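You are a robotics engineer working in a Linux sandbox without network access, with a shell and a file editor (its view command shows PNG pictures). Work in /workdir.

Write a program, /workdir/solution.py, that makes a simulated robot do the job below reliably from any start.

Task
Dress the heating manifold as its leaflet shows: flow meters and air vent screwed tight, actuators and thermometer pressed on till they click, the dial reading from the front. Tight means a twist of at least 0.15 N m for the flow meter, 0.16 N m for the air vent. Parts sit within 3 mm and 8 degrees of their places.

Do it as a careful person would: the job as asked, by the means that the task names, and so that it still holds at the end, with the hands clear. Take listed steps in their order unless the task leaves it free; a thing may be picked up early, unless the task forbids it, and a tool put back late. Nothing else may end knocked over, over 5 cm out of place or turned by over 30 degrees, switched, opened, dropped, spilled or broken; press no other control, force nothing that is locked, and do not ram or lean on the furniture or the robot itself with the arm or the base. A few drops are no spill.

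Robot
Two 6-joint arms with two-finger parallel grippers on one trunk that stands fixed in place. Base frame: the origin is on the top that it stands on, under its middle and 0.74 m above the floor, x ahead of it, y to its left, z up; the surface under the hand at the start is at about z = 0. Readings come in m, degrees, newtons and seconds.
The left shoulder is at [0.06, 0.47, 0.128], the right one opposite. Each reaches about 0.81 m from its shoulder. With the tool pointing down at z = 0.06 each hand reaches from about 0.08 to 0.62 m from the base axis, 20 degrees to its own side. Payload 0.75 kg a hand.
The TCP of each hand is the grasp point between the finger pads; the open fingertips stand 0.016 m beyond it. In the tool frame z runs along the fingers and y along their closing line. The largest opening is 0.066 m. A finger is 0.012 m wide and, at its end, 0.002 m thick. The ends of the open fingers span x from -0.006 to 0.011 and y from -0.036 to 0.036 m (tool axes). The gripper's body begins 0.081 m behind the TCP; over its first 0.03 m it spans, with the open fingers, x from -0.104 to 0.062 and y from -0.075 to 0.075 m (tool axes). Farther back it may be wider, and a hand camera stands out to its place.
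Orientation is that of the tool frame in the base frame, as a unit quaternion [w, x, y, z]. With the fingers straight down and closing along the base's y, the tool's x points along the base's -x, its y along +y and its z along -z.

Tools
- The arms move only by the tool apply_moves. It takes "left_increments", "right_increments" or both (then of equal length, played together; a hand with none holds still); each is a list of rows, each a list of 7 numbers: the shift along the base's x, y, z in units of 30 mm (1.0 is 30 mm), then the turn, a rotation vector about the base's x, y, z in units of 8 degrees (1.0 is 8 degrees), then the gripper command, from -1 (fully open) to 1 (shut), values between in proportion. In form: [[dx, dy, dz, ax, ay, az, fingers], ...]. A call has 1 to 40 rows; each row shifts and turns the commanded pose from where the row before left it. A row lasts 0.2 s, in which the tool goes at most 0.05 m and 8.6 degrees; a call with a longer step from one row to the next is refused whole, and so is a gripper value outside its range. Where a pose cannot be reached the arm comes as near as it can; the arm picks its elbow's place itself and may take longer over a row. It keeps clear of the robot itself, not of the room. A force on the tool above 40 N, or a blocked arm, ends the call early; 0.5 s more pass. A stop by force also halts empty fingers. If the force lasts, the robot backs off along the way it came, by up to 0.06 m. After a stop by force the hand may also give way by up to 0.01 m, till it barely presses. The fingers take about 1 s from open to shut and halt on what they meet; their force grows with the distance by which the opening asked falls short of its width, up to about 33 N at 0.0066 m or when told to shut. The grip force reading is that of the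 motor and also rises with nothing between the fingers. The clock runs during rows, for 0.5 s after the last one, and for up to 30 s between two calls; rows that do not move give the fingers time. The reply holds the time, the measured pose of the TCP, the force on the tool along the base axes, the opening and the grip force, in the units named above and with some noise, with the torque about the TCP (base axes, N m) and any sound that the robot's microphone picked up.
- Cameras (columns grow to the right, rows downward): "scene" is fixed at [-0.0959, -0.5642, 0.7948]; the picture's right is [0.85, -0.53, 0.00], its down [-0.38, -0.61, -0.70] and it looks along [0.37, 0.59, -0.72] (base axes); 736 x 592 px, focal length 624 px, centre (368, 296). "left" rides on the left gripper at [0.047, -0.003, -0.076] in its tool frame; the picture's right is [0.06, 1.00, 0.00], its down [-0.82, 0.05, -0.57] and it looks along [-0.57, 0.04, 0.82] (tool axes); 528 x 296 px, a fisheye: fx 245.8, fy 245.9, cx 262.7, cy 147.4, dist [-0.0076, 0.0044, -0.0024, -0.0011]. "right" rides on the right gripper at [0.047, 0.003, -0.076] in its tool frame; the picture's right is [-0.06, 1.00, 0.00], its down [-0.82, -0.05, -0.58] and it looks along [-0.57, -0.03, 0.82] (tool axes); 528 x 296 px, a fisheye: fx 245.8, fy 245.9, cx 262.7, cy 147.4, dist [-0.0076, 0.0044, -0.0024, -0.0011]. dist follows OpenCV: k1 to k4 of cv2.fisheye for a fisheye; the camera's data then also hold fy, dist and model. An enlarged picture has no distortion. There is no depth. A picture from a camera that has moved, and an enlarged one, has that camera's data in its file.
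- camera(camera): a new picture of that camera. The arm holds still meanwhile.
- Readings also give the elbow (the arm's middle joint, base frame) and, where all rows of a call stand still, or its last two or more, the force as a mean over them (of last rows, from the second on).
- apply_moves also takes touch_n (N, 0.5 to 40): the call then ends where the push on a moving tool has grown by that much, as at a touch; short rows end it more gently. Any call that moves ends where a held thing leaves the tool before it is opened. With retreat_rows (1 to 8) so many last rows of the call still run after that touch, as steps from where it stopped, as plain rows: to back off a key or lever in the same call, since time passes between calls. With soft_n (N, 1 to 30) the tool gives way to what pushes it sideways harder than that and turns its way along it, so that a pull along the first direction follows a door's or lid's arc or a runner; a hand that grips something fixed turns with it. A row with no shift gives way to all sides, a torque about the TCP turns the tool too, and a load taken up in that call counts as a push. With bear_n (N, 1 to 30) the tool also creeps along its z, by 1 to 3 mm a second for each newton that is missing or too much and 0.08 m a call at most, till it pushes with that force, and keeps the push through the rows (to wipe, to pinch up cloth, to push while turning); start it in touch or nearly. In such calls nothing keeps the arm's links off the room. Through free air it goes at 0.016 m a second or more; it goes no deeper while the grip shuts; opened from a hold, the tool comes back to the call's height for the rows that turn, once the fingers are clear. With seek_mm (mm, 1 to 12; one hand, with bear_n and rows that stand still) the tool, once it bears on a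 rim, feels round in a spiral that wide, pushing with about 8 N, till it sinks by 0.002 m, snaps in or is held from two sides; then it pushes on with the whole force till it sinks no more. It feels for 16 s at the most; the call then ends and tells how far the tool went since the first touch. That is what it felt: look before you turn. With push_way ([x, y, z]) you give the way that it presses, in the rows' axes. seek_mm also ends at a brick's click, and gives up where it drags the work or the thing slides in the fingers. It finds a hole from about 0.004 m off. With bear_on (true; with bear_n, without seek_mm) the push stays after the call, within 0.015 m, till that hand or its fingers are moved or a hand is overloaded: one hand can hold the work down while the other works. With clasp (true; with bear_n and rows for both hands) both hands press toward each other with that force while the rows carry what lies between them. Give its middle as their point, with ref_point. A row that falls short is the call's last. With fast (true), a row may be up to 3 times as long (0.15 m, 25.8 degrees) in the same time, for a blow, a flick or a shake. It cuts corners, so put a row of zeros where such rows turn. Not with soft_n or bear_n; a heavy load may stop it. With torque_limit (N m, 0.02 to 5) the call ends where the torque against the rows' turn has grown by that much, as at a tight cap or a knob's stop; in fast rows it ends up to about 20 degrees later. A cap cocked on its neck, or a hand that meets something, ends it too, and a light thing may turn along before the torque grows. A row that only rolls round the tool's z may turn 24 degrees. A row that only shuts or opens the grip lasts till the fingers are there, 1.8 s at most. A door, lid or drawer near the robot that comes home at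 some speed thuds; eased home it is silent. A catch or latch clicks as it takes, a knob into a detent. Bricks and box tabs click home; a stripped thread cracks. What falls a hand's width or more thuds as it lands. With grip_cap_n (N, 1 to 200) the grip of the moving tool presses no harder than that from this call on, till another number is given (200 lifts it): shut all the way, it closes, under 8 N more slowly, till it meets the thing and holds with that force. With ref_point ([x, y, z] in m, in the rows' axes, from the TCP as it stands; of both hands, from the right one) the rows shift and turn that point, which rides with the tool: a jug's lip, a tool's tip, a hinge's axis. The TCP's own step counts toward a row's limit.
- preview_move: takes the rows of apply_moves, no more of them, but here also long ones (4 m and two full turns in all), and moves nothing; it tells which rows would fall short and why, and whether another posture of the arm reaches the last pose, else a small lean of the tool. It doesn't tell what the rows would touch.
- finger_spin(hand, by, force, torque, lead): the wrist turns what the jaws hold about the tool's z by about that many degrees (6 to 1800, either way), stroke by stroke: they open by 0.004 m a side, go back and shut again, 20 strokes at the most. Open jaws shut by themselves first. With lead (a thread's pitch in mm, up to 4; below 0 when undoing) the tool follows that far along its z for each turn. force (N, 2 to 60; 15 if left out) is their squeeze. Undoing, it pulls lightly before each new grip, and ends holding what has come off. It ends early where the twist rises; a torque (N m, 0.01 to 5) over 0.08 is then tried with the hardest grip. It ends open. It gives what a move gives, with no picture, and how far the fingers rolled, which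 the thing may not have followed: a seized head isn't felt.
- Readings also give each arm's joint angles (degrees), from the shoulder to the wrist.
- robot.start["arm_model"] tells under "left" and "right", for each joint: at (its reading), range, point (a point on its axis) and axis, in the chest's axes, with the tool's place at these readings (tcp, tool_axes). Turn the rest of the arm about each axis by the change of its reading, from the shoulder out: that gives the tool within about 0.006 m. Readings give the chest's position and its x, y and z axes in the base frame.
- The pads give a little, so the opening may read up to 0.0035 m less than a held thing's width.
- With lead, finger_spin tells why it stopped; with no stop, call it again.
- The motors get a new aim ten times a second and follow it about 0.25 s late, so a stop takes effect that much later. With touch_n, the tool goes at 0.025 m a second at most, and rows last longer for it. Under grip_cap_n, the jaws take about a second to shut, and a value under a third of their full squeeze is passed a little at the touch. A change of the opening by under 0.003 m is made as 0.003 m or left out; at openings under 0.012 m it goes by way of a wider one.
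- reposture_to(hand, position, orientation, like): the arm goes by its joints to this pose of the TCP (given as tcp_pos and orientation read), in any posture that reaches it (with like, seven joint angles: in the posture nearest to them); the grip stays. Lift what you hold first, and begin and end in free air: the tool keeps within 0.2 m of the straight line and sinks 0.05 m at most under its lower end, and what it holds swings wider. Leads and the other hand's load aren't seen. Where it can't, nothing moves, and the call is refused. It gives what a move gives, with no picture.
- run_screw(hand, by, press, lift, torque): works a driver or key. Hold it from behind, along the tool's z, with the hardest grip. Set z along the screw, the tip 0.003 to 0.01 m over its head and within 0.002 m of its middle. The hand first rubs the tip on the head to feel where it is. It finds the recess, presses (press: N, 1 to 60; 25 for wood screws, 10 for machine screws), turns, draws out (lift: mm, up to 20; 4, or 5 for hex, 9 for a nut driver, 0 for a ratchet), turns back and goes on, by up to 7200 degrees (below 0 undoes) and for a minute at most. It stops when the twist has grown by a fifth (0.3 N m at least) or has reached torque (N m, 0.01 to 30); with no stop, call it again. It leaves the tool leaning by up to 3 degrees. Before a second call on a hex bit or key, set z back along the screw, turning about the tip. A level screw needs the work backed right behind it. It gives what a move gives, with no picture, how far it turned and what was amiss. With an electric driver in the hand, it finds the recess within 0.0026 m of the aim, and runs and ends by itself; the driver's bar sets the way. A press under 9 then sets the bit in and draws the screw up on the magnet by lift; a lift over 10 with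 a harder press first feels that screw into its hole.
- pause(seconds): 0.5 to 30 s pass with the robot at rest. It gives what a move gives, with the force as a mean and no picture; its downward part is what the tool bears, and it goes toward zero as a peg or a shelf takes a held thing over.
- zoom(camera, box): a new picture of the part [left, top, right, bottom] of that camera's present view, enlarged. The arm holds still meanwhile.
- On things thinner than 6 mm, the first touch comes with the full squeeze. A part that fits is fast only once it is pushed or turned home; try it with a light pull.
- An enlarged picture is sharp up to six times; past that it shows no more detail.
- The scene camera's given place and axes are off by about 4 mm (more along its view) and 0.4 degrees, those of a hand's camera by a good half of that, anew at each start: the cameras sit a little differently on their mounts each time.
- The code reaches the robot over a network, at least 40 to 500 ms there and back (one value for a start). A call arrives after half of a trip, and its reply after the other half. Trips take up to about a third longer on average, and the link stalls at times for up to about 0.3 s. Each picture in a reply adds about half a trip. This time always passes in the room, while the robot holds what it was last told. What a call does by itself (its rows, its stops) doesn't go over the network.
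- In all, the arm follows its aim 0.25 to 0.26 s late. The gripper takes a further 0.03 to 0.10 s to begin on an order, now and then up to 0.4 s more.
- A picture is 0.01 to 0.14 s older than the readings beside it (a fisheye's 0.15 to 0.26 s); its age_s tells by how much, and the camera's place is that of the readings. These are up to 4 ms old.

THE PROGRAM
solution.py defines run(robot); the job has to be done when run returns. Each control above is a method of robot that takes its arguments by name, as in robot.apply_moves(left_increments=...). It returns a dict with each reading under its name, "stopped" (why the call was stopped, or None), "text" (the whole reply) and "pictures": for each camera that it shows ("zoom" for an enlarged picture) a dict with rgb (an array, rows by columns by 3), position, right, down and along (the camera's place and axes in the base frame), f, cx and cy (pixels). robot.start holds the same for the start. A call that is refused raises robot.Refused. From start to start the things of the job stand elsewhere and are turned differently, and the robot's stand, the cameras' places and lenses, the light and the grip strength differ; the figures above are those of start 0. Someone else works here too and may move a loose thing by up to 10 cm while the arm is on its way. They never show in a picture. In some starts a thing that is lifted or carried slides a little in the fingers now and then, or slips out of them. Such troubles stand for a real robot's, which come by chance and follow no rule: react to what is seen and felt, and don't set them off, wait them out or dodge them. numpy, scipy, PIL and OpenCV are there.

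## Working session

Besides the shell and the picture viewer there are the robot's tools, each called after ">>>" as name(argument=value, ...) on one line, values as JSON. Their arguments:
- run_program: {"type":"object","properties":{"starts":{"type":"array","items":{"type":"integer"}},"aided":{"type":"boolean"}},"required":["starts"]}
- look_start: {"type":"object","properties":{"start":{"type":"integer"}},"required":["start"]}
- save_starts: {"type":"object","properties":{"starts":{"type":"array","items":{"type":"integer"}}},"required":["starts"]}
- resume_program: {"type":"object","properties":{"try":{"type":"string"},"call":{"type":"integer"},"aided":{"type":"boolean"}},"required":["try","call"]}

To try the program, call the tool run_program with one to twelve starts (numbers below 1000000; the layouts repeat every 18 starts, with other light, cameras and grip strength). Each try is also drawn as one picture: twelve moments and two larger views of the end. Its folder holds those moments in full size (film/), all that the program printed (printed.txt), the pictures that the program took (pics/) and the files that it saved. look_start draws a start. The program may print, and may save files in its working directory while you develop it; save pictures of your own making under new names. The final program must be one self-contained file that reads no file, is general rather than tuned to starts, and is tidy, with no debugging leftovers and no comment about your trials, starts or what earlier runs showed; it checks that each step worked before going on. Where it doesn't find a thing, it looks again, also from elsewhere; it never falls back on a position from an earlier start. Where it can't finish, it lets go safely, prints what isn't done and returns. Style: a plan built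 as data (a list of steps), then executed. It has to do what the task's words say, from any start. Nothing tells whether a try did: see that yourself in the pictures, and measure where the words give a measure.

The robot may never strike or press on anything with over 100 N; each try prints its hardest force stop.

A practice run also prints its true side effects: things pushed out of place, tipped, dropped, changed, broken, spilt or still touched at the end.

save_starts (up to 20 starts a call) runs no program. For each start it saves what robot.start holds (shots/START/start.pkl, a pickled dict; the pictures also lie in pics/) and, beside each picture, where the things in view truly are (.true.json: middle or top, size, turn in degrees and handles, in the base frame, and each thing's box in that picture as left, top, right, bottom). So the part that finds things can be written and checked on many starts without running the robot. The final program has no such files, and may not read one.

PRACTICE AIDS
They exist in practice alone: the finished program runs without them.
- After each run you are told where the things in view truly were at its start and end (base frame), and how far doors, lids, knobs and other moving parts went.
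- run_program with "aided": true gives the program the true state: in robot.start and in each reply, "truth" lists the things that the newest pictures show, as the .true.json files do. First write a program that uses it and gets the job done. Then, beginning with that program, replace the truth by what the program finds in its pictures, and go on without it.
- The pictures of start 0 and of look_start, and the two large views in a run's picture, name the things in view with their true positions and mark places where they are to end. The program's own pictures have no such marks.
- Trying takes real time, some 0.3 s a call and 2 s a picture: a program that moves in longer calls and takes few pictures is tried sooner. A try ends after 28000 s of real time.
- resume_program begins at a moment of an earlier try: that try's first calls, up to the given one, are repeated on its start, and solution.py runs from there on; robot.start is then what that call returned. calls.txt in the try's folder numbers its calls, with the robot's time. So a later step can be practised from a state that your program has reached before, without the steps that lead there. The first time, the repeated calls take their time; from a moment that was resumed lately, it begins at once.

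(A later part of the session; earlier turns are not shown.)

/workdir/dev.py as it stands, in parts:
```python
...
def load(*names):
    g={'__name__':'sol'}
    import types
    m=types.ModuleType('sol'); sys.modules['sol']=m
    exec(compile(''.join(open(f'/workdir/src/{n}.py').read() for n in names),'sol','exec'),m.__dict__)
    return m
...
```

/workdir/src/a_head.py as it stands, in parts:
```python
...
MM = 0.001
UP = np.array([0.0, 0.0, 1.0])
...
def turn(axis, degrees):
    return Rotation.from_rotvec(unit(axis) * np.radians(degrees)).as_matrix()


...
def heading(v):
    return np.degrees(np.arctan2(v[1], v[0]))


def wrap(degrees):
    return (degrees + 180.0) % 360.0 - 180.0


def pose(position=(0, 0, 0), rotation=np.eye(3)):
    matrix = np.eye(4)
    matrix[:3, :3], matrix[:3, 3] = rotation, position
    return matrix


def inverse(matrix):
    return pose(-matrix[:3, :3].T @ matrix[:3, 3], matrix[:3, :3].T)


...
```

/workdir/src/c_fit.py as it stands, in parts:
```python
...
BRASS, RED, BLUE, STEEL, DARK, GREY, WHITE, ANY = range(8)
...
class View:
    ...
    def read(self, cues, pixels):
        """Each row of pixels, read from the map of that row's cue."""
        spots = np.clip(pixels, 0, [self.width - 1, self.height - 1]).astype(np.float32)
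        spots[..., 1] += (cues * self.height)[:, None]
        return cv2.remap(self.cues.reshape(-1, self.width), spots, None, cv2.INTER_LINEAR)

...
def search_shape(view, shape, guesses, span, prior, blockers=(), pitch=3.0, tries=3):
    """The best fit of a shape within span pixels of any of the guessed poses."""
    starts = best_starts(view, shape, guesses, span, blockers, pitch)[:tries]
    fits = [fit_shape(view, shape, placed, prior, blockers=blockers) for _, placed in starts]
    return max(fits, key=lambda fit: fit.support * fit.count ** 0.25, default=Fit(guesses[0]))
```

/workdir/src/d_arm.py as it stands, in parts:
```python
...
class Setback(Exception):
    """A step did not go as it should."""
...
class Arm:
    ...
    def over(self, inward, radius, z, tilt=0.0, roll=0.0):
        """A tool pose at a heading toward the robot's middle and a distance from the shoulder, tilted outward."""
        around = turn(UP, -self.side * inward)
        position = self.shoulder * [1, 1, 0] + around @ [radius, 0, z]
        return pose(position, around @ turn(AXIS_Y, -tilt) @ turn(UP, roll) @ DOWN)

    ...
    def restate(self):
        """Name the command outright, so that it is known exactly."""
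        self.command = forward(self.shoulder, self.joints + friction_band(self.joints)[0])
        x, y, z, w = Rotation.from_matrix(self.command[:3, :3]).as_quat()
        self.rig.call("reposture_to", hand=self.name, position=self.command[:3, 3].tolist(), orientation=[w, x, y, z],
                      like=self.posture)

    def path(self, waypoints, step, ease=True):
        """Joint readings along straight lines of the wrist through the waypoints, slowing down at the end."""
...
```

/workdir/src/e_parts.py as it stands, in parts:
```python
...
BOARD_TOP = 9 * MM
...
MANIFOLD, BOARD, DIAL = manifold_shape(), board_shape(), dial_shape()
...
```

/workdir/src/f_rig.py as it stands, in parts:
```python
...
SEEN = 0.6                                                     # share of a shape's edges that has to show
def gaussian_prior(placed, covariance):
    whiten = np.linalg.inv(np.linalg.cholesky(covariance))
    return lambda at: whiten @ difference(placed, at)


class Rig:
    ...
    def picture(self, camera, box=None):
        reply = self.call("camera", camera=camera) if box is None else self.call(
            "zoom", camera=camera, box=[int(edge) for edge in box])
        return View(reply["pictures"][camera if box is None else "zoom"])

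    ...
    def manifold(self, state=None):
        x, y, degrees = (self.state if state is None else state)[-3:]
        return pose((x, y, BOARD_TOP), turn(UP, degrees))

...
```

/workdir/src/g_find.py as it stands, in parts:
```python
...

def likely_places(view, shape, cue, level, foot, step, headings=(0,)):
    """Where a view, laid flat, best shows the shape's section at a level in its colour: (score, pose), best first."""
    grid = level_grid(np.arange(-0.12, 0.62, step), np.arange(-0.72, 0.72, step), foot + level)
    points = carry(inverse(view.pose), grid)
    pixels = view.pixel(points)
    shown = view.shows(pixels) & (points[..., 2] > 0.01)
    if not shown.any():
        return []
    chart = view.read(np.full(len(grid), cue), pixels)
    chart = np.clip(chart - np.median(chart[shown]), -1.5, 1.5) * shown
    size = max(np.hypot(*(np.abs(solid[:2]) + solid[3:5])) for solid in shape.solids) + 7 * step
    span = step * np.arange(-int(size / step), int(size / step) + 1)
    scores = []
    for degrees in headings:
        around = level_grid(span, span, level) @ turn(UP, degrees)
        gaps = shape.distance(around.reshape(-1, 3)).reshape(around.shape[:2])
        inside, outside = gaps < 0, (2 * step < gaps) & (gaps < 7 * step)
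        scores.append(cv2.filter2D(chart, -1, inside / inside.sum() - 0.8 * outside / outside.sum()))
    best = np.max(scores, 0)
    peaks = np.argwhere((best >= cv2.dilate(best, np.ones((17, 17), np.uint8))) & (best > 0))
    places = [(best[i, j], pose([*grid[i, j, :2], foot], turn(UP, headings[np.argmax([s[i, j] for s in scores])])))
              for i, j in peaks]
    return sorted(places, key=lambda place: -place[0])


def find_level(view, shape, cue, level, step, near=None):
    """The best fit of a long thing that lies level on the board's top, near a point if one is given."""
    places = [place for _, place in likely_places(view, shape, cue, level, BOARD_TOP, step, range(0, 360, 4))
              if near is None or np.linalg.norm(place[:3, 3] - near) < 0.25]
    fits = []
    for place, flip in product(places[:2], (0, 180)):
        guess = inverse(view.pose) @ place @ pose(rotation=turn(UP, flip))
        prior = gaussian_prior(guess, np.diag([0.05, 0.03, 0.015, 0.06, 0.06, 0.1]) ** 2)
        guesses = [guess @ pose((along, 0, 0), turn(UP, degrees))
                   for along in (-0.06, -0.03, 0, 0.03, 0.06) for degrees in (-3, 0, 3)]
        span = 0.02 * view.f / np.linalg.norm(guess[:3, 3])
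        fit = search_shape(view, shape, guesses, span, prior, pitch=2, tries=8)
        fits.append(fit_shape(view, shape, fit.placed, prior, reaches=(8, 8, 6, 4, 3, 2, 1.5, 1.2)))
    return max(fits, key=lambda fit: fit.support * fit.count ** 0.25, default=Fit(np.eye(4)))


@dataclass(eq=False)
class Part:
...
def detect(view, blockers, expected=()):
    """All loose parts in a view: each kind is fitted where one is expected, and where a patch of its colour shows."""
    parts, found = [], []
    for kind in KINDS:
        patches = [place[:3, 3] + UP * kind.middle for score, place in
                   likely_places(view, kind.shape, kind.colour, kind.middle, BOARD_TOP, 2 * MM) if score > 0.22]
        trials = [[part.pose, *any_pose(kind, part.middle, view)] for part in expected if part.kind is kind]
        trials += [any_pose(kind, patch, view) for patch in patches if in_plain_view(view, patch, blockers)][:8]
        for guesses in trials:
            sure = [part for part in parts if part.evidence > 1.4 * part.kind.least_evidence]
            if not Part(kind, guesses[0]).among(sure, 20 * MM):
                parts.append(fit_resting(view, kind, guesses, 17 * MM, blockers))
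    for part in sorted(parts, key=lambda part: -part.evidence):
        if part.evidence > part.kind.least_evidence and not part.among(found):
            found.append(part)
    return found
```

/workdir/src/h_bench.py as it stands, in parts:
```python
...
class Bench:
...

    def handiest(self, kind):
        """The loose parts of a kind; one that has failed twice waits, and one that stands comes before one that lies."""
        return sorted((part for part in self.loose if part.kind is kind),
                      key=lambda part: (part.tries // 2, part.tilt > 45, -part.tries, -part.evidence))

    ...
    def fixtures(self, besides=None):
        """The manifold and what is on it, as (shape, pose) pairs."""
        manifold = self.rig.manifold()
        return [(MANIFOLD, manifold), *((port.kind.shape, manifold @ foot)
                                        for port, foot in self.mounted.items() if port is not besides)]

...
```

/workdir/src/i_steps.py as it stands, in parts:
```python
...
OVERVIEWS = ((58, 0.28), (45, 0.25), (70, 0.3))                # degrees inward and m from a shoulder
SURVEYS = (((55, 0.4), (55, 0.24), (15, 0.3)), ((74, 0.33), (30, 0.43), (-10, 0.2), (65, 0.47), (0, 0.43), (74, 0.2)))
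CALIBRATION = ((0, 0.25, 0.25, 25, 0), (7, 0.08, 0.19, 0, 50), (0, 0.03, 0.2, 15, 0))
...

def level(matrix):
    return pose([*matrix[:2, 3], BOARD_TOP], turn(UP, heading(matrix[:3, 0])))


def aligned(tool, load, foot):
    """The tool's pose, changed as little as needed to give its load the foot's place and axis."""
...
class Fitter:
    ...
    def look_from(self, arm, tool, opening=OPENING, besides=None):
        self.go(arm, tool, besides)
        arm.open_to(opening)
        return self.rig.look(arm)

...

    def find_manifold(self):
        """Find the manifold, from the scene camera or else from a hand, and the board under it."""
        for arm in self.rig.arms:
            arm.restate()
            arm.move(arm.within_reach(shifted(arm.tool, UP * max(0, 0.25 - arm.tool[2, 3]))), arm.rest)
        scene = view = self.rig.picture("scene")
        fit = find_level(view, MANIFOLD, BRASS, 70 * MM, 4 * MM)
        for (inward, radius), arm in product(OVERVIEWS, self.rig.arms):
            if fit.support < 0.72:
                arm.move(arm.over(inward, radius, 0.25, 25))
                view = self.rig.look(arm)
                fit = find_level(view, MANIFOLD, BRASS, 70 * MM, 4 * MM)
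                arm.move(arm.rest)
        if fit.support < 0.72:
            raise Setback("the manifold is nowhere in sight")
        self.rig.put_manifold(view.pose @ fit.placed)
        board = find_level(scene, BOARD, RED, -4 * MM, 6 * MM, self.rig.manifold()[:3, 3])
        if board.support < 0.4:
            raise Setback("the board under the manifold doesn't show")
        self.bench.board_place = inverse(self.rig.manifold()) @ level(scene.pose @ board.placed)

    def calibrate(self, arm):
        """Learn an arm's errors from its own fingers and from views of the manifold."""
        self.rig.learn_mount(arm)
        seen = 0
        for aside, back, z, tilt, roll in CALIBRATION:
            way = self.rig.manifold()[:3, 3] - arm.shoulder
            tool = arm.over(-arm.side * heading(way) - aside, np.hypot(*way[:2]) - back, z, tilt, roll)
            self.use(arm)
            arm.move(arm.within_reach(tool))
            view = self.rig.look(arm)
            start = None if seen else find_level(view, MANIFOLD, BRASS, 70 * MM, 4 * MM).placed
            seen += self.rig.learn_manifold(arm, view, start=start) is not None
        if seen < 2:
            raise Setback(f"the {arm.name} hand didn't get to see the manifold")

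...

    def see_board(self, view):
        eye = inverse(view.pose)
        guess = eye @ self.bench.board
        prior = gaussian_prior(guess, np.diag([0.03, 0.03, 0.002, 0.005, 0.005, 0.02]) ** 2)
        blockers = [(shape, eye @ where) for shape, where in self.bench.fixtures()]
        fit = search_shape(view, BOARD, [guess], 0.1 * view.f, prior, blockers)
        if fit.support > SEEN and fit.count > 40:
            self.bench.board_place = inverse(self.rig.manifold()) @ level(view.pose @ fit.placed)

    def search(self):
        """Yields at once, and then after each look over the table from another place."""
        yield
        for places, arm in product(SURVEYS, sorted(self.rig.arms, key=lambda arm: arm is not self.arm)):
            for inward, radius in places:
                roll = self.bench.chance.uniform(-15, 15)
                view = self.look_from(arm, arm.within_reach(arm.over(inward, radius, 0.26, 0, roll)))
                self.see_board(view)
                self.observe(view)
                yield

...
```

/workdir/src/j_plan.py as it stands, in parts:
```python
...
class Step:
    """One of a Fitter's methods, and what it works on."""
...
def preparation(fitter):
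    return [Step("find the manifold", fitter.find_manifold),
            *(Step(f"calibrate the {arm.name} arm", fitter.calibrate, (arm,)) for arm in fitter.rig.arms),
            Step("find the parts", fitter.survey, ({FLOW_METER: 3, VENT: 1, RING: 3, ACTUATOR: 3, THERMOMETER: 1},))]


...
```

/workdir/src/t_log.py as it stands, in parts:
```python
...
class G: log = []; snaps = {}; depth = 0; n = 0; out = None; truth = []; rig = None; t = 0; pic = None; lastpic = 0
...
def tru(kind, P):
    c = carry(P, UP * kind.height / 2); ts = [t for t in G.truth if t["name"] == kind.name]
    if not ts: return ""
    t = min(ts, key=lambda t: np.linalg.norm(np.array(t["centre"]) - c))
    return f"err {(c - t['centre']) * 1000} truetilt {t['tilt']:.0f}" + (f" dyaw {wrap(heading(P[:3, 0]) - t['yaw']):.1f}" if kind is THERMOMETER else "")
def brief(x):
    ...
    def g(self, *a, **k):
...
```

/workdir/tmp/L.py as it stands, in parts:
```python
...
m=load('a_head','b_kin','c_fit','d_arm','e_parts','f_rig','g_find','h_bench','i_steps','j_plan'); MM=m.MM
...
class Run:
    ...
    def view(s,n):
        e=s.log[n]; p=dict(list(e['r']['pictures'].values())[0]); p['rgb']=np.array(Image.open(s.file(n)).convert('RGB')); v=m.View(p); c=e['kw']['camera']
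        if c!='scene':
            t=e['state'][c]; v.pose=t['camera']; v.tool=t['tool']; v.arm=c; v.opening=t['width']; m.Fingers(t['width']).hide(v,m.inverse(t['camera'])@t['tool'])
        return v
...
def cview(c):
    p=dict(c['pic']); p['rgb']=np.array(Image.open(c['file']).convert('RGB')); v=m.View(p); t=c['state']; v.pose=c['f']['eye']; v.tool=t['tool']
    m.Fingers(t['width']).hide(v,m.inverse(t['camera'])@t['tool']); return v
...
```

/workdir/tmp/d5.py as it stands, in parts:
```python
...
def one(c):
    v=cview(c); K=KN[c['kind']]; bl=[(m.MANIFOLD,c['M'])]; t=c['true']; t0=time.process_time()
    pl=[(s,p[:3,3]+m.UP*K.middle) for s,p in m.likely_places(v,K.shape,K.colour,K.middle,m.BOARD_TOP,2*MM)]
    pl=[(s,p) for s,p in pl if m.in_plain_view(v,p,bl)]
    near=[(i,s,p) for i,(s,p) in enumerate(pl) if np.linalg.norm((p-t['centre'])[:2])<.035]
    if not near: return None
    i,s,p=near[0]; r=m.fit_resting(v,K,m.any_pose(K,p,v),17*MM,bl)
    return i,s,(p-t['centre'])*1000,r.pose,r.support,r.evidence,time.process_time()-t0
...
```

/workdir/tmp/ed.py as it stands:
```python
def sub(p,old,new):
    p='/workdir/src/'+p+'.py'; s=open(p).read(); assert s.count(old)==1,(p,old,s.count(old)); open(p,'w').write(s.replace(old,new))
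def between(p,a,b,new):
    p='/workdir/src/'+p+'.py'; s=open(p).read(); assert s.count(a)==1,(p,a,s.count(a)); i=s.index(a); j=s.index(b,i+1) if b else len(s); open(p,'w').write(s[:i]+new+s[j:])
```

View /workdir/tmp/o.png

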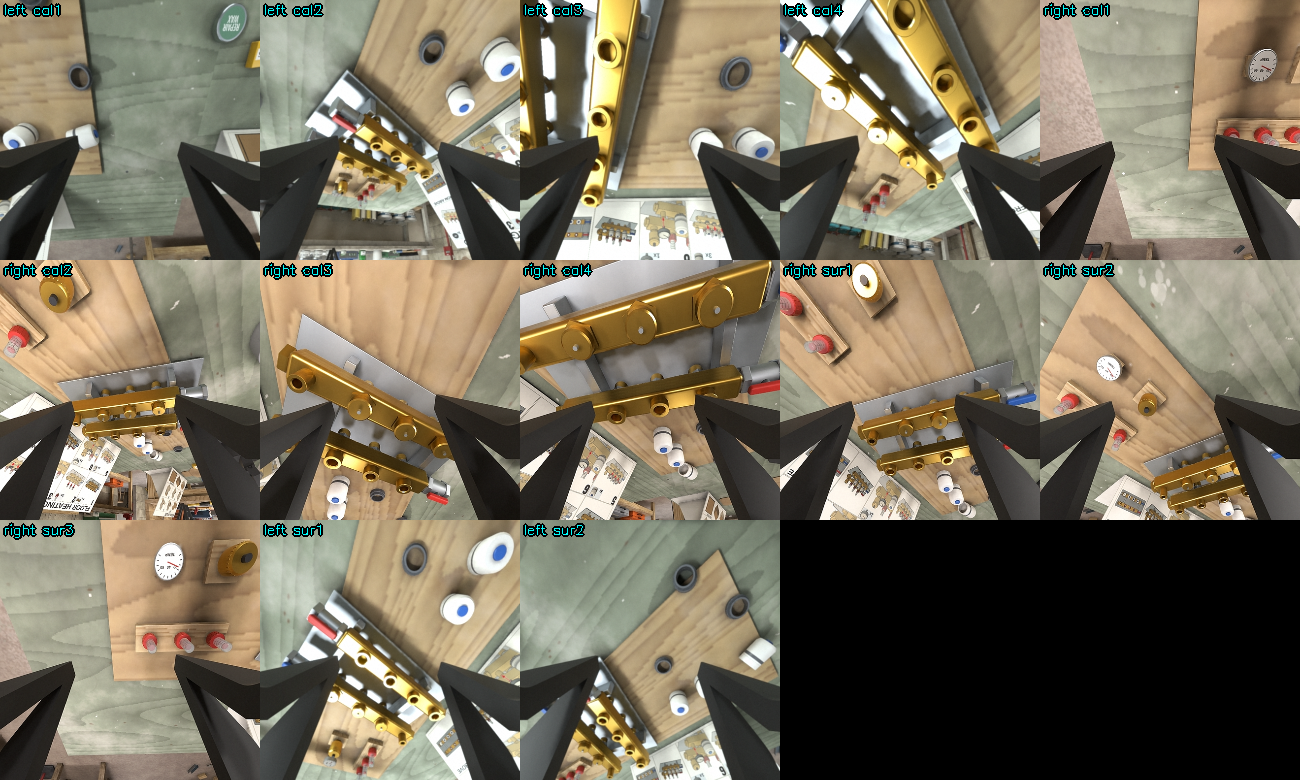

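```bash
cd /workdir/tmp; export OMP_NUM_THREADS=1; cat > b3.py <<'E'
from L import *
from multiprocessing import Pool
import collections
C=[c for c in pickle.load(open('bcases.pkl','rb')) if c['key'].split()[1] in sys.argv[1].split(',')]
def one(c):
    v=cview(c); eye=m.inverse(v.pose); g=eye@c['M']; t0=time.process_time()
    prior=m.gaussian_prior(g,np.diag([.04,.04,.002,.005,.005,3])**2)
    fit=m.search_shape(v,m.BOARD,[g@m.pose(rotation=m.turn(m.UP,d)) for d in range(-90,90,3)],0.16*v.f,prior,[(m.MANIFOLD,g)],pitch=4,tries=6)
    B=v.pose@fit.placed; return fit.support,fit.count,*((B[:2,3]-c['truth']['centre'][:2])*1000),m.wrap(2*(m.heading(B[:3,0])-c['truth']['yaw']))/2,time.process_time()-t0
res=np.array(Pool(2).map(one,C))
for k in sorted({c['key'] for c in C}):
    i=[j for j,c in enumerate(C) if c['key']==k]; r=res[i]; ok=(np.abs(r[:,2:4]).max(1)<20)&(np.abs(r[:,4])<3)
    print(k,ok.sum(),len(r),'sup',np.percentile(r[ok,0],[0,10,50]).round(2).tolist(),'n',np.percentile(r[ok,1],[0,50]),'err',np.abs(r[ok,2:5]).max(0),'cpu %.1f'%r[:,5].mean())
    for j in np.array(i)[~ok][:8]: print('   ',C[j]['d'],res[j,:5].round(2).tolist())
E
time python3 b3.py sur2,sur3
```

```text
left sur2 43 47 sup [0.8, 0.83, 0.92] n [105. 122.] err [7.9 8.9 1. ] cpu 1.1
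    029_start38 [0.66, 108.0, -4.79, 58.36, -0.14]
    031_start56 [0.73, 100.0, -5.03, 101.86, -0.35]
    031_start60 [0.59, 101.0, 4.17, -64.05, -0.08]
    032_start74 [0.72, 102.0, -4.25, 53.3, -0.23]
left sur3 27 27 sup [0.82, 0.86, 0.92] n [40. 52.] err [9.  8.8 1. ] cpu 0.8
right sur2 42 47 sup [0.71, 0.88, 0.95] n [100. 123.] err [ 6.6 18.5  0.9] cpu 1.1
    027_start13 [0.72, 101.0, -5.14, -21.25, -0.31]
    027_start16 [0.77, 101.0, -0.53, -45.73, -0.81]
    029_start52 [0.77, 96.0, -1.27, -46.74, -0.82]
    031_start60 [0.82, 98.0, 5.38, -59.68, -0.01]
    031_start65 [0.64, 112.0, 4.74, 31.38, 0.35]
right sur3 47 47 sup [0.68, 0.87, 0.98] n [50. 53.] err [6.2 5.4 0.8] cpu 0.9
real	1m41.659s
user	2m53.824s
sys	0m1.721s
```

```bash
cd /workdir/tmp; export OMP_NUM_THREADS=1; cat > e11.py <<'E'
from ed import *
between('i_steps','''        """Find the manifold, from the scene''','''        for arm in self.rig.arms:
            arm.restate()''','''        """Find the manifold, from the scene camera or else from a hand."""
''')
sub('i_steps','scene = view = self.rig.picture("scene")','view = self.rig.picture("scene")')
between('i_steps','        board = find_level(scene','    def calibrate','''        self.bench.put_board(pose(self.rig.manifold()[:3, 3], turn(UP, 90)))

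''')
between('i_steps','    def see_board','    def search(self)','''    def see_board(self, view, turns=(0,), span=0.1):
        """Fit the board near where it is taken to lie, turned by any of these degrees; tells whether it shows."""
        eye, slack = inverse(view.pose), 0.02 + np.radians(np.ptp(turns))
        guess = eye @ self.bench.board
        prior = gaussian_prior(guess, np.diag([0.035, 0.035, 0.002, 0.005, 0.005, slack]) ** 2)
        blockers = [(shape, eye @ where) for shape, where in self.bench.fixtures()]
        guesses = [guess @ pose(rotation=turn(UP, degrees)) for degrees in turns]
        fit = search_shape(view, BOARD, guesses, span * view.f, prior, blockers, tries=6)
        shows = fit.support > SEEN and fit.count > 35
        if shows:
            self.bench.put_board(view.pose @ fit.placed)
        return shows

    def find_board(self):
        """Find the board round the manifold, from above one of its ends."""
        for (inward, radius), arm in product(BOARD_VIEWS, self.rig.arms[::-1]):
            if self.see_board(self.look_from(arm, arm.over(inward, radius, 0.26)), range(-90, 90, 3), 0.16):
                return
        raise Setback("the board under the manifold doesn't show")

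''')
sub('i_steps','''def level(matrix):
    return pose([*matrix[:2, 3], BOARD_TOP], turn(UP, heading(matrix[:3, 0])))


''','')
sub('i_steps','SURVEYS = ','BOARD_VIEWS = ((15, 0.3), (55, 0.24), (0, 0.22))\nSURVEYS = ')
sub('h_bench','''    def handiest(''','''    def put_board(self, seen):
        self.board_place = inverse(self.rig.manifold()) @ pose([*seen[:2, 3], BOARD_TOP], turn(UP, heading(seen[:3, 0])))

    def handiest(''')
sub('j_plan','''            Step("find the parts"''','''            Step("find the board", fitter.find_board),
            Step("find the parts"''')
between('g_find','def find_level','    fits = []','''def find_manifold(view):
    """The best fit of the manifold anywhere in a view."""
    places = [place for _, place in likely_places(view, MANIFOLD, BRASS, 70 * MM, 4 * MM, range(0, 360, 4))]
''')
s=open('/workdir/src/g_find.py').read(); a=s.index('def find_manifold'); b=s.index('@dataclass(eq=False)')
s=s[:a]+s[a:b].replace('view, shape,','view, MANIFOLD,').replace('find_manifold','fit_manifold')+s[b:]
s=s.replace('level, foot, step, headings','level, step, headings').replace('step), foot + level)','step), BOARD_TOP + level)').replace('[*grid[i, j, :2], foot]','[*grid[i, j, :2], BOARD_TOP]').replace('kind.middle, BOARD_TOP, 2 * MM','kind.middle, 2 * MM')
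open('/workdir/src/g_find.py','w').write(s)
s=open('/workdir/src/i_steps.py').read().replace('find_level(view, MANIFOLD, BRASS, 70 * MM, 4 * MM)','fit_manifold(view)'); open('/workdir/src/i_steps.py','w').write(s)
E
python3 e11.py; sed -n 1,50p ../src/g_find.py; sed -i 's/K.middle,m.BOARD_TOP,2\*MM/K.middle,2*MM/' d5.py
cat > b4.py <<'E'
from L import *
from multiprocessing import Pool
def one(d):
    R=Run(d); out=[]; T=[t for e in R.log.values() for t in e['r'].get('truth',[]) if 'heating' in t['name']][0]
    for cam,skip in (('scene',0),('left',-3),('right',-3)):
        end=next((int(l.split()[0]) for l in open(R.dir+'/trace.txt') if '===== find the parts' in l),None)
        if end is None: return []
        n=[k for k,e in R.log.items() if e['kw'].get('camera')==cam and k<=end][skip]; v=R.view(n); fits=[]; fs=m.fit_shape
        def spy(*a,**k): f=fs(*a,**k); fits.append(f); return f
        m.fit_shape=spy; best=m.fit_manifold(v); m.fit_shape=fs
        def good(f): B=v.pose@f.placed; return np.linalg.norm(B[:2,3]-T['centre'][:2])<(.03 if cam=='scene' else .05) and abs(m.wrap(m.heading(B[:3,0])-T['yaw']))<10
        out.append((cam,d,good(best),best.support,max([f.support for f in fits if not good(f)],default=0)))
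    return out
D=[os.path.basename(d) for r in('029','031','032') for d in sorted(glob.glob(f'/workdir/runs/{r}_start*'))]
res=sum(Pool(2).map(one,D),[])
for cam in('scene','left','right'):
    r=[x for x in res if x[0]==cam]; print(cam,len(r),'good',sum(x[2] for x in r),'sup',np.percentile([x[3] for x in r if x[2]],[0,10,50]).round(2).tolist(),'wrong max',np.sort([x[4] for x in r])[-4:].round(2).tolist(),[(x[1],round(x[3],2)) for x in r if not x[2]])
E
time python3 b4.py
```

```text
# ---------------------------------------------------------------- finding things

def level_grid(xs, ys, z):
    return np.stack(np.broadcast_arrays(xs[:, None], ys[None], z), -1)


def likely_places(view, shape, cue, level, step, headings=(0,)):
    """Where a view, laid flat, best shows the shape's section at a level in its colour: (score, pose), best first."""
    grid = level_grid(np.arange(-0.12, 0.62, step), np.arange(-0.72, 0.72, step), BOARD_TOP + level)
    points = carry(inverse(view.pose), grid)
    pixels = view.pixel(points)
    shown = view.shows(pixels) & (points[..., 2] > 0.01)
    if not shown.any():
        return []
    chart = view.read(np.full(len(grid), cue), pixels)
    chart = np.clip(chart - np.median(chart[shown]), -1.5, 1.5) * shown
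    size = max(np.hypot(*(np.abs(solid[:2]) + solid[3:5])) for solid in shape.solids) + 7 * step
    span = step * np.arange(-int(size / step), int(size / step) + 1)
    scores = []
    for degrees in headings:
        around = level_grid(span, span, level) @ turn(UP, degrees)
        gaps = shape.distance(around.reshape(-1, 3)).reshape(around.shape[:2])
        inside, outside = gaps < 0, (2 * step < gaps) & (gaps < 7 * step)
        scores.append(cv2.filter2D(chart, -1, inside / inside.sum() - 0.8 * outside / outside.sum()))
    best = np.max(scores, 0)
    peaks = np.argwhere((best >= cv2.dilate(best, np.ones((17, 17), np.uint8))) & (best > 0))
    places = [(best[i, j], pose([*grid[i, j, :2], BOARD_TOP], turn(UP, headings[np.argmax([s[i, j] for s in scores])])))
              for i, j in peaks]
    return sorted(places, key=lambda place: -place[0])


def fit_manifold(view):
    """The best fit of the manifold anywhere in a view."""
    places = [place for _, place in likely_places(view, MANIFOLD, BRASS, 70 * MM, 4 * MM, range(0, 360, 4))]
    fits = []
    for place, flip in product(places[:2], (0, 180)):
        guess = inverse(view.pose) @ place @ pose(rotation=turn(UP, flip))
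        prior = gaussian_prior(guess, np.diag([0.05, 0.03, 0.015, 0.06, 0.06, 0.1]) ** 2)
        guesses = [guess @ pose((along, 0, 0), turn(UP, degrees))
                   for along in (-0.06, -0.03, 0, 0.03, 0.06) for degrees in (-3, 0, 3)]
        span = 0.02 * view.f / np.linalg.norm(guess[:3, 3])
        fit = search_shape(view, MANIFOLD, guesses, span, prior, pitch=2, tries=8)
        fits.append(fit_shape(view, MANIFOLD, fit.placed, prior, reaches=(8, 8, 6, 4, 3, 2, 1.5, 1.2)))
    return max(fits, key=lambda fit: fit.support * fit.count ** 0.25, default=Fit(np.eye(4)))


@dataclass(eq=False)
class Part:
    """A part, its foot's pose, the share of its edges that the picture showed, and their length less the rest's."""
    kind: Kind
scene 35 good 34 sup [0.39, 0.63, 0.82] wrong max [0.61, 0.62, 0.63, 0.67] [('032_start82', 0.31)]
left 35 good 35 sup [0.5, 0.84, 0.87] wrong max [0.62, 0.64, 0.65, 0.66] []
right 35 good 34 sup [0.81, 0.82, 0.85] wrong max [0.59, 0.6, 0.61, 0.63] [('031_start57', 0.49)]
real	7m56.918s
user	14m14.537s
sys	0m2.727s
```

```bash
cd /workdir/tmp; export OMP_NUM_THREADS=1; for s in 81 84 87 79; do echo "== $s"; grep -E "plan_move|SETBACK|=====|PRACTICE|inspect|<(flow|air).*truetilt (9|1)[0-9]+" ../runs/032_start$s/trace.txt | sed -E 's/^ *([0-9]+) +[0-9]+ +/\1 /; s/ +/ /g; s/\[ /[/g; s/truetilt/tt/' | cut -c1-130 | awk '/PRACTICE/{p++} p>='$([ $s = 79 ] && echo 3 || echo 2) | grep -v "tilt [0-9] sup.* tt 0" | head -22; done
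```

```text
== 81
69 PRACTICE DROP
 <flow meter [340.1 -271.7 28.8] tilt 109 sup 0.87 ev 110 err [-0.2 -5.5 4.4] tt 95>
 <flow meter [310.4 -286.3 22.4] tilt 94 sup 0.88 ev 94 err [-1.9 -4. -0.2] tt 90>
75 plan_move -> None
78 plan_move -> right lean 0 to [383.3 -88.1 95.6]/0 port
97 ===== done real 332 s cpu 53 s
97 ===== set in the flow meter 2
97 inspect (<flow meter [340.1 -271.7 28.8] tilt 109 sup 0.87 ev 110 err [-0.2 -6.5 4.4] tt 95>)
 <flow meter [338.4 -269.5 23.8] tilt 98 sup 0.84 ev 142 err [-1.8 -3.8 0.8] tt 95>
 <flow meter [310.4 -286.7 23. ] tilt 85 sup 0.73 ev 87 err [-1.8 -4.5 1.6] tt 90>
100 plan_move -> None
100 inspect (<flow meter [310.4 -286.3 22.4] tilt 94 sup 0.88 ev 94 err [-1.9 -4. -0.2] tt 90>)
 <flow meter [338.6 -269.5 24.3] tilt 98 sup 0.87 ev 114 err [-1.7 -3.8 1.3] tt 95>
 <flow meter [310.7 -286.3 22.7] tilt 87 sup 0.72 ev 108 err [-1.5 -4. 1. ] tt 90>
103 plan_move -> None
 <flow meter [341.3 -270. 23.9] tilt 92 sup 0.84 ev 123 err [0.8 -4.4 1.6] tt 95>
 <flow meter [312.8 -286.7 22.3] tilt 89 sup 0.68 ev 68 err [0.3 -4.3 0.4] tt 90>
 <flow meter [309.6 -289.1 22.6] tilt 88 sup 0.86 ev 134 err [-2.5 -7. 0.8] tt 90>
 <flow meter [337.9 -272.4 22.5] tilt 96 sup 0.86 ev 110 err [-2.4 -6.7 -0.3] tt 95>
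 <flow meter [340.3 -270.4 22.6] tilt 97 sup 0.89 ev 125 err [-0.2 -4.9 -0.4] tt 95>
 <flow meter [311. -284.4 22.6] tilt 93 sup 0.80 ev 86 err [-0.8 -2.3 0.2] tt 90>
 <flow meter [339.1 -270.4 23.4] tilt 96 sup 0.86 ev 113 err [-1.2 -4.7 0.6] tt 95>
== 84
67 PRACTICE DROP
 <flow meter [364.6 -349.6 36.8] tilt 119 sup 0.78 ev 105 err [3.1 0. 2.1] tt 119>
 <flow meter [397. -190.3 30.8] tilt 95 sup 0.81 ev 94 err [4.5 -11.7 -1.9] tt 108>
73 plan_move -> right lean 105 to [229.3 -353. 22.1]/90 depth 0.0
73 take (right, <flow meter [364.6 -349.6 36.8] tilt 119 sup 0.78 ev 105 err [3.1 0. 2.1] tt 119>, [-10.6 0. 27.8]/75)
76 fit <flow meter [364. -350.6 37.1] tilt 120 sup 0.70 ev 102 err [2.5 -1. 2.4] tt 119> moved [-0.7 -1. 0.3]
76 fit <flow meter [364.8 -349.7 41. ] tilt 0 sup 0.00 ev 0 err [9.8 0.3 17.5] tt 119> moved [0. 0. -0.]
76 fit <flow meter [363.9 -350.6 36.5] tilt 119 sup 0.73 ev 89 err [2.3 -1. 1.8] tt 119> moved [-0.4 -1.1 14.4]
76 fit <flow meter [363.9 -350.6 37. ] tilt 120 sup 0.71 ev 107 err [2.4 -1. 2.3] tt 119> moved [-0.6 -1. 3.2]
88 inspect (<flow meter [398.6 -229.5 42. ] tilt 1 sup 0.99 ev 199 err [5.6 -43.6 17.5] tt 108>)
 <flow meter [395.7 -193.8 35.7] tilt 115 sup 0.92 ev 122 err [2.7 -1. 0.6] tt 108>
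91 plan_move -> right lean 105 to [445.3 -173. 22.1]/90 depth 0.0
91 take (right, <flow meter [395.7 -193.8 35.7] tilt 115 sup 0.92 ev 122 err [2.7 -1. 0.6] tt 108>, [-9.1 -5.3 27.8]/75)
94 fit <flow meter [397.2 -194.8 36.4] tilt 115 sup 0.86 ev 159 err [4. -2. 1.2] tt 108> moved [1.6 -1. 0.7]
94 fit <flow meter [398.1 -194.7 41. ] tilt 0 sup 0.00 ev 0 err [5.1 -8.7 16.5] tt 108> moved [0. 0. -0.]
94 fit <flow meter [396.3 -193.1 33.7] tilt 108 sup 0.72 ev 90 err [3.5 0. -0.6] tt 108> moved [7. -1.7 11.6]
94 fit <flow meter [397.2 -194.8 36.3] tilt 115 sup 0.87 ev 165 err [3.9 -2. 1.1] tt 108> moved [2.4 -1.3 2.4]
106 inspect (<flow meter [229.5 -380. 22.9] tilt 90 sup 1.00 ev inf err [-3.4 0.5 1. ] tt 90>)
 <flow meter [327.9 -268.5 23.9] tilt 90 sup 0.95 ev 136 err [3.7 1. 1.9] tt 90>
 <flow meter [236.4 -380.3 22.5] tilt 96 sup 0.82 ev 134 err [3.3 0.2 -0.3] tt 90>
109 plan_move -> right lean 48 to [377.8 59.8 95.6]/0 port
109 take (right, <flow meter [236.4 -380.3 22.5] tilt 96 sup 0.82 ev 134 err [3.3 0.2 -0.3] tt 90>, [-9.4 2.5 30.8]/132)
== 87
81 PRACTICE DROP
 <flow meter [309.3 -258.2 23. ] tilt 88 sup 0.76 ev 95 err [4.1 -3.6 1.3] tt 90>
87 plan_move -> right lean 32 to [368.3 47.4 95.6]/0 port
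105 ===== done real 263 s cpu 34 s
105 ===== set in the flow meter 2
105 inspect (<flow meter [309.3 -258.2 23. ] tilt 88 sup 0.76 ev 95 err [4.1 -3.6 1.3] tt 90>)
 <flow meter [308.9 -255.9 23.6] tilt 88 sup 0.77 ev 138 err [3.6 -1.3 1.9] tt 90>
108 plan_move -> None
 <flow meter [309. -254.8 23.1] tilt 93 sup 0.79 ev 89 err [3.9 -0.2 0.6] tt 90>
 <flow meter [309.1 -254.5 23. ] tilt 90 sup 0.69 ev 68 err [3.4 0.2 1.1] tt 90>
 <flow meter [309.4 -257.4 22.4] tilt 89 sup 0.89 ev 139 err [4.2 -2.8 0.6] tt 90>
 <flow meter [308.9 -257. 22.9] tilt 91 sup 0.88 ev 110 err [3.7 -2.4 0.8] tt 90>
 <flow meter [308.7 -256.3 22.6] tilt 91 sup 0.89 ev 115 err [3.4 -1.7 0.5] tt 90>
166 inspect (<flow meter [308.7 -256.3 22.6] tilt 91 sup 0.89 ev 115 err [3.4 -1.7 0.5] tt 90>)
 <flow meter [309.5 -256.3 22.9] tilt 96 sup 0.75 ev 111 err [4.2 -1.7 0.2] tt 90>
170 plan_move -> None
 <flow meter [309.2 -252.7 25.3] tilt 103 sup 0.78 ev 85 err [4.4 2. 1.6] tt 90>
 <flow meter [307.8 -254.6 24.8] tilt 89 sup 0.69 ev 70 err [2.1 0.1 3. ] tt 90>
 <flow meter [308.9 -258. 22.5] tilt 88 sup 0.88 ev 139 err [3.6 -3.4 0.7] tt 90>
 <flow meter [308.6 -256.4 22.7] tilt 91 sup 0.87 ev 106 err [3.4 -1.8 0.6] tt 90>
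 <flow meter [308.9 -256.1 22.6] tilt 91 sup 0.92 ev 124 err [3.6 -1.4 0.5] tt 90>
228 inspect (<flow meter [308.9 -256.1 22.6] tilt 91 sup 0.92 ev 124 err [3.6 -1.4 0.5] tt 90>)
== 79
185 PRACTICE DROP
 <air vent [353.8 -199.7 29.9] tilt 119 sup 0.75 ev 94 err [1.8 3. -1.2] tt 124>
191 plan_move -> None
 <air vent [354.5 -200.5 30.4] tilt 123 sup 0.71 ev 90 err [2.2 2. -0.2] tt 124>
 <air vent [355.2 -199.2 30.4] tilt 123 sup 0.71 ev 94 err [2.9 3.4 -0.3] tt 124>
 <air vent [353.9 -201.2 30. ] tilt 119 sup 0.82 ev 134 err [1.9 1.3 -1. ] tt 124>
 <air vent [354.6 -200.2 30.5] tilt 124 sup 0.71 ev 88 err [2.3 2.3 -0.1] tt 124>
 <air vent [351.2 -197.7 29.4] tilt 112 sup 0.87 ev 74 err [-5.3 8.6 -2.6] tt 124>
249 inspect (<air vent [351.2 -197.7 29.4] tilt 112 sup 0.87 ev 74 err [-5.3 8.6 -2.6] tt 124>)
 <air vent [353.7 -200.4 30.5] tilt 124 sup 0.83 ev 122 err [1.4 2.1 -0.1] tt 124>
253 plan_move -> None
 <air vent [354.4 -200.5 30.4] tilt 123 sup 0.73 ev 122 err [2.1 2. -0.3] tt 124>
 <air vent [355.1 -199.1 30.5] tilt 124 sup 0.73 ev 97 err [2.8 3.4 -0.1] tt 124>
 <air vent [354. -201.3 30. ] tilt 119 sup 0.79 ev 125 err [2.1 1.3 -1.2] tt 124>
 <air vent [354.3 -200. 30.5] tilt 124 sup 0.72 ev 92 err [2. 2.4 -0.1] tt 124>
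 <air vent [352.2 -199.4 30.9] tilt 130 sup 0.85 ev 74 err [-2. 4.5 1. ] tt 124>
```

```bash
cd /workdir && cat build.sh && wc -l src/* && cat src/a_head.py src/b_kin.py src/c_fit.py
```

```text
#!/bin/bash
cd /workdir; cat src/[a-s]_*.py $(for t in "$@"; do echo src/$t.py; done) > solution.py; python3 -m py_compile solution.py
     68 src/a_head.py
     35 src/b_kin.py
    322 src/c_fit.py
    203 src/d_arm.py
    173 src/e_parts.py
    129 src/f_rig.py
    168 src/g_find.py
    232 src/h_bench.py
    488 src/i_steps.py
     68 src/j_plan.py
      0 src/old
    148 src/t_log.py
     18 src/u_probe.py
   2052 totalwc: src/old: Is a directory
```

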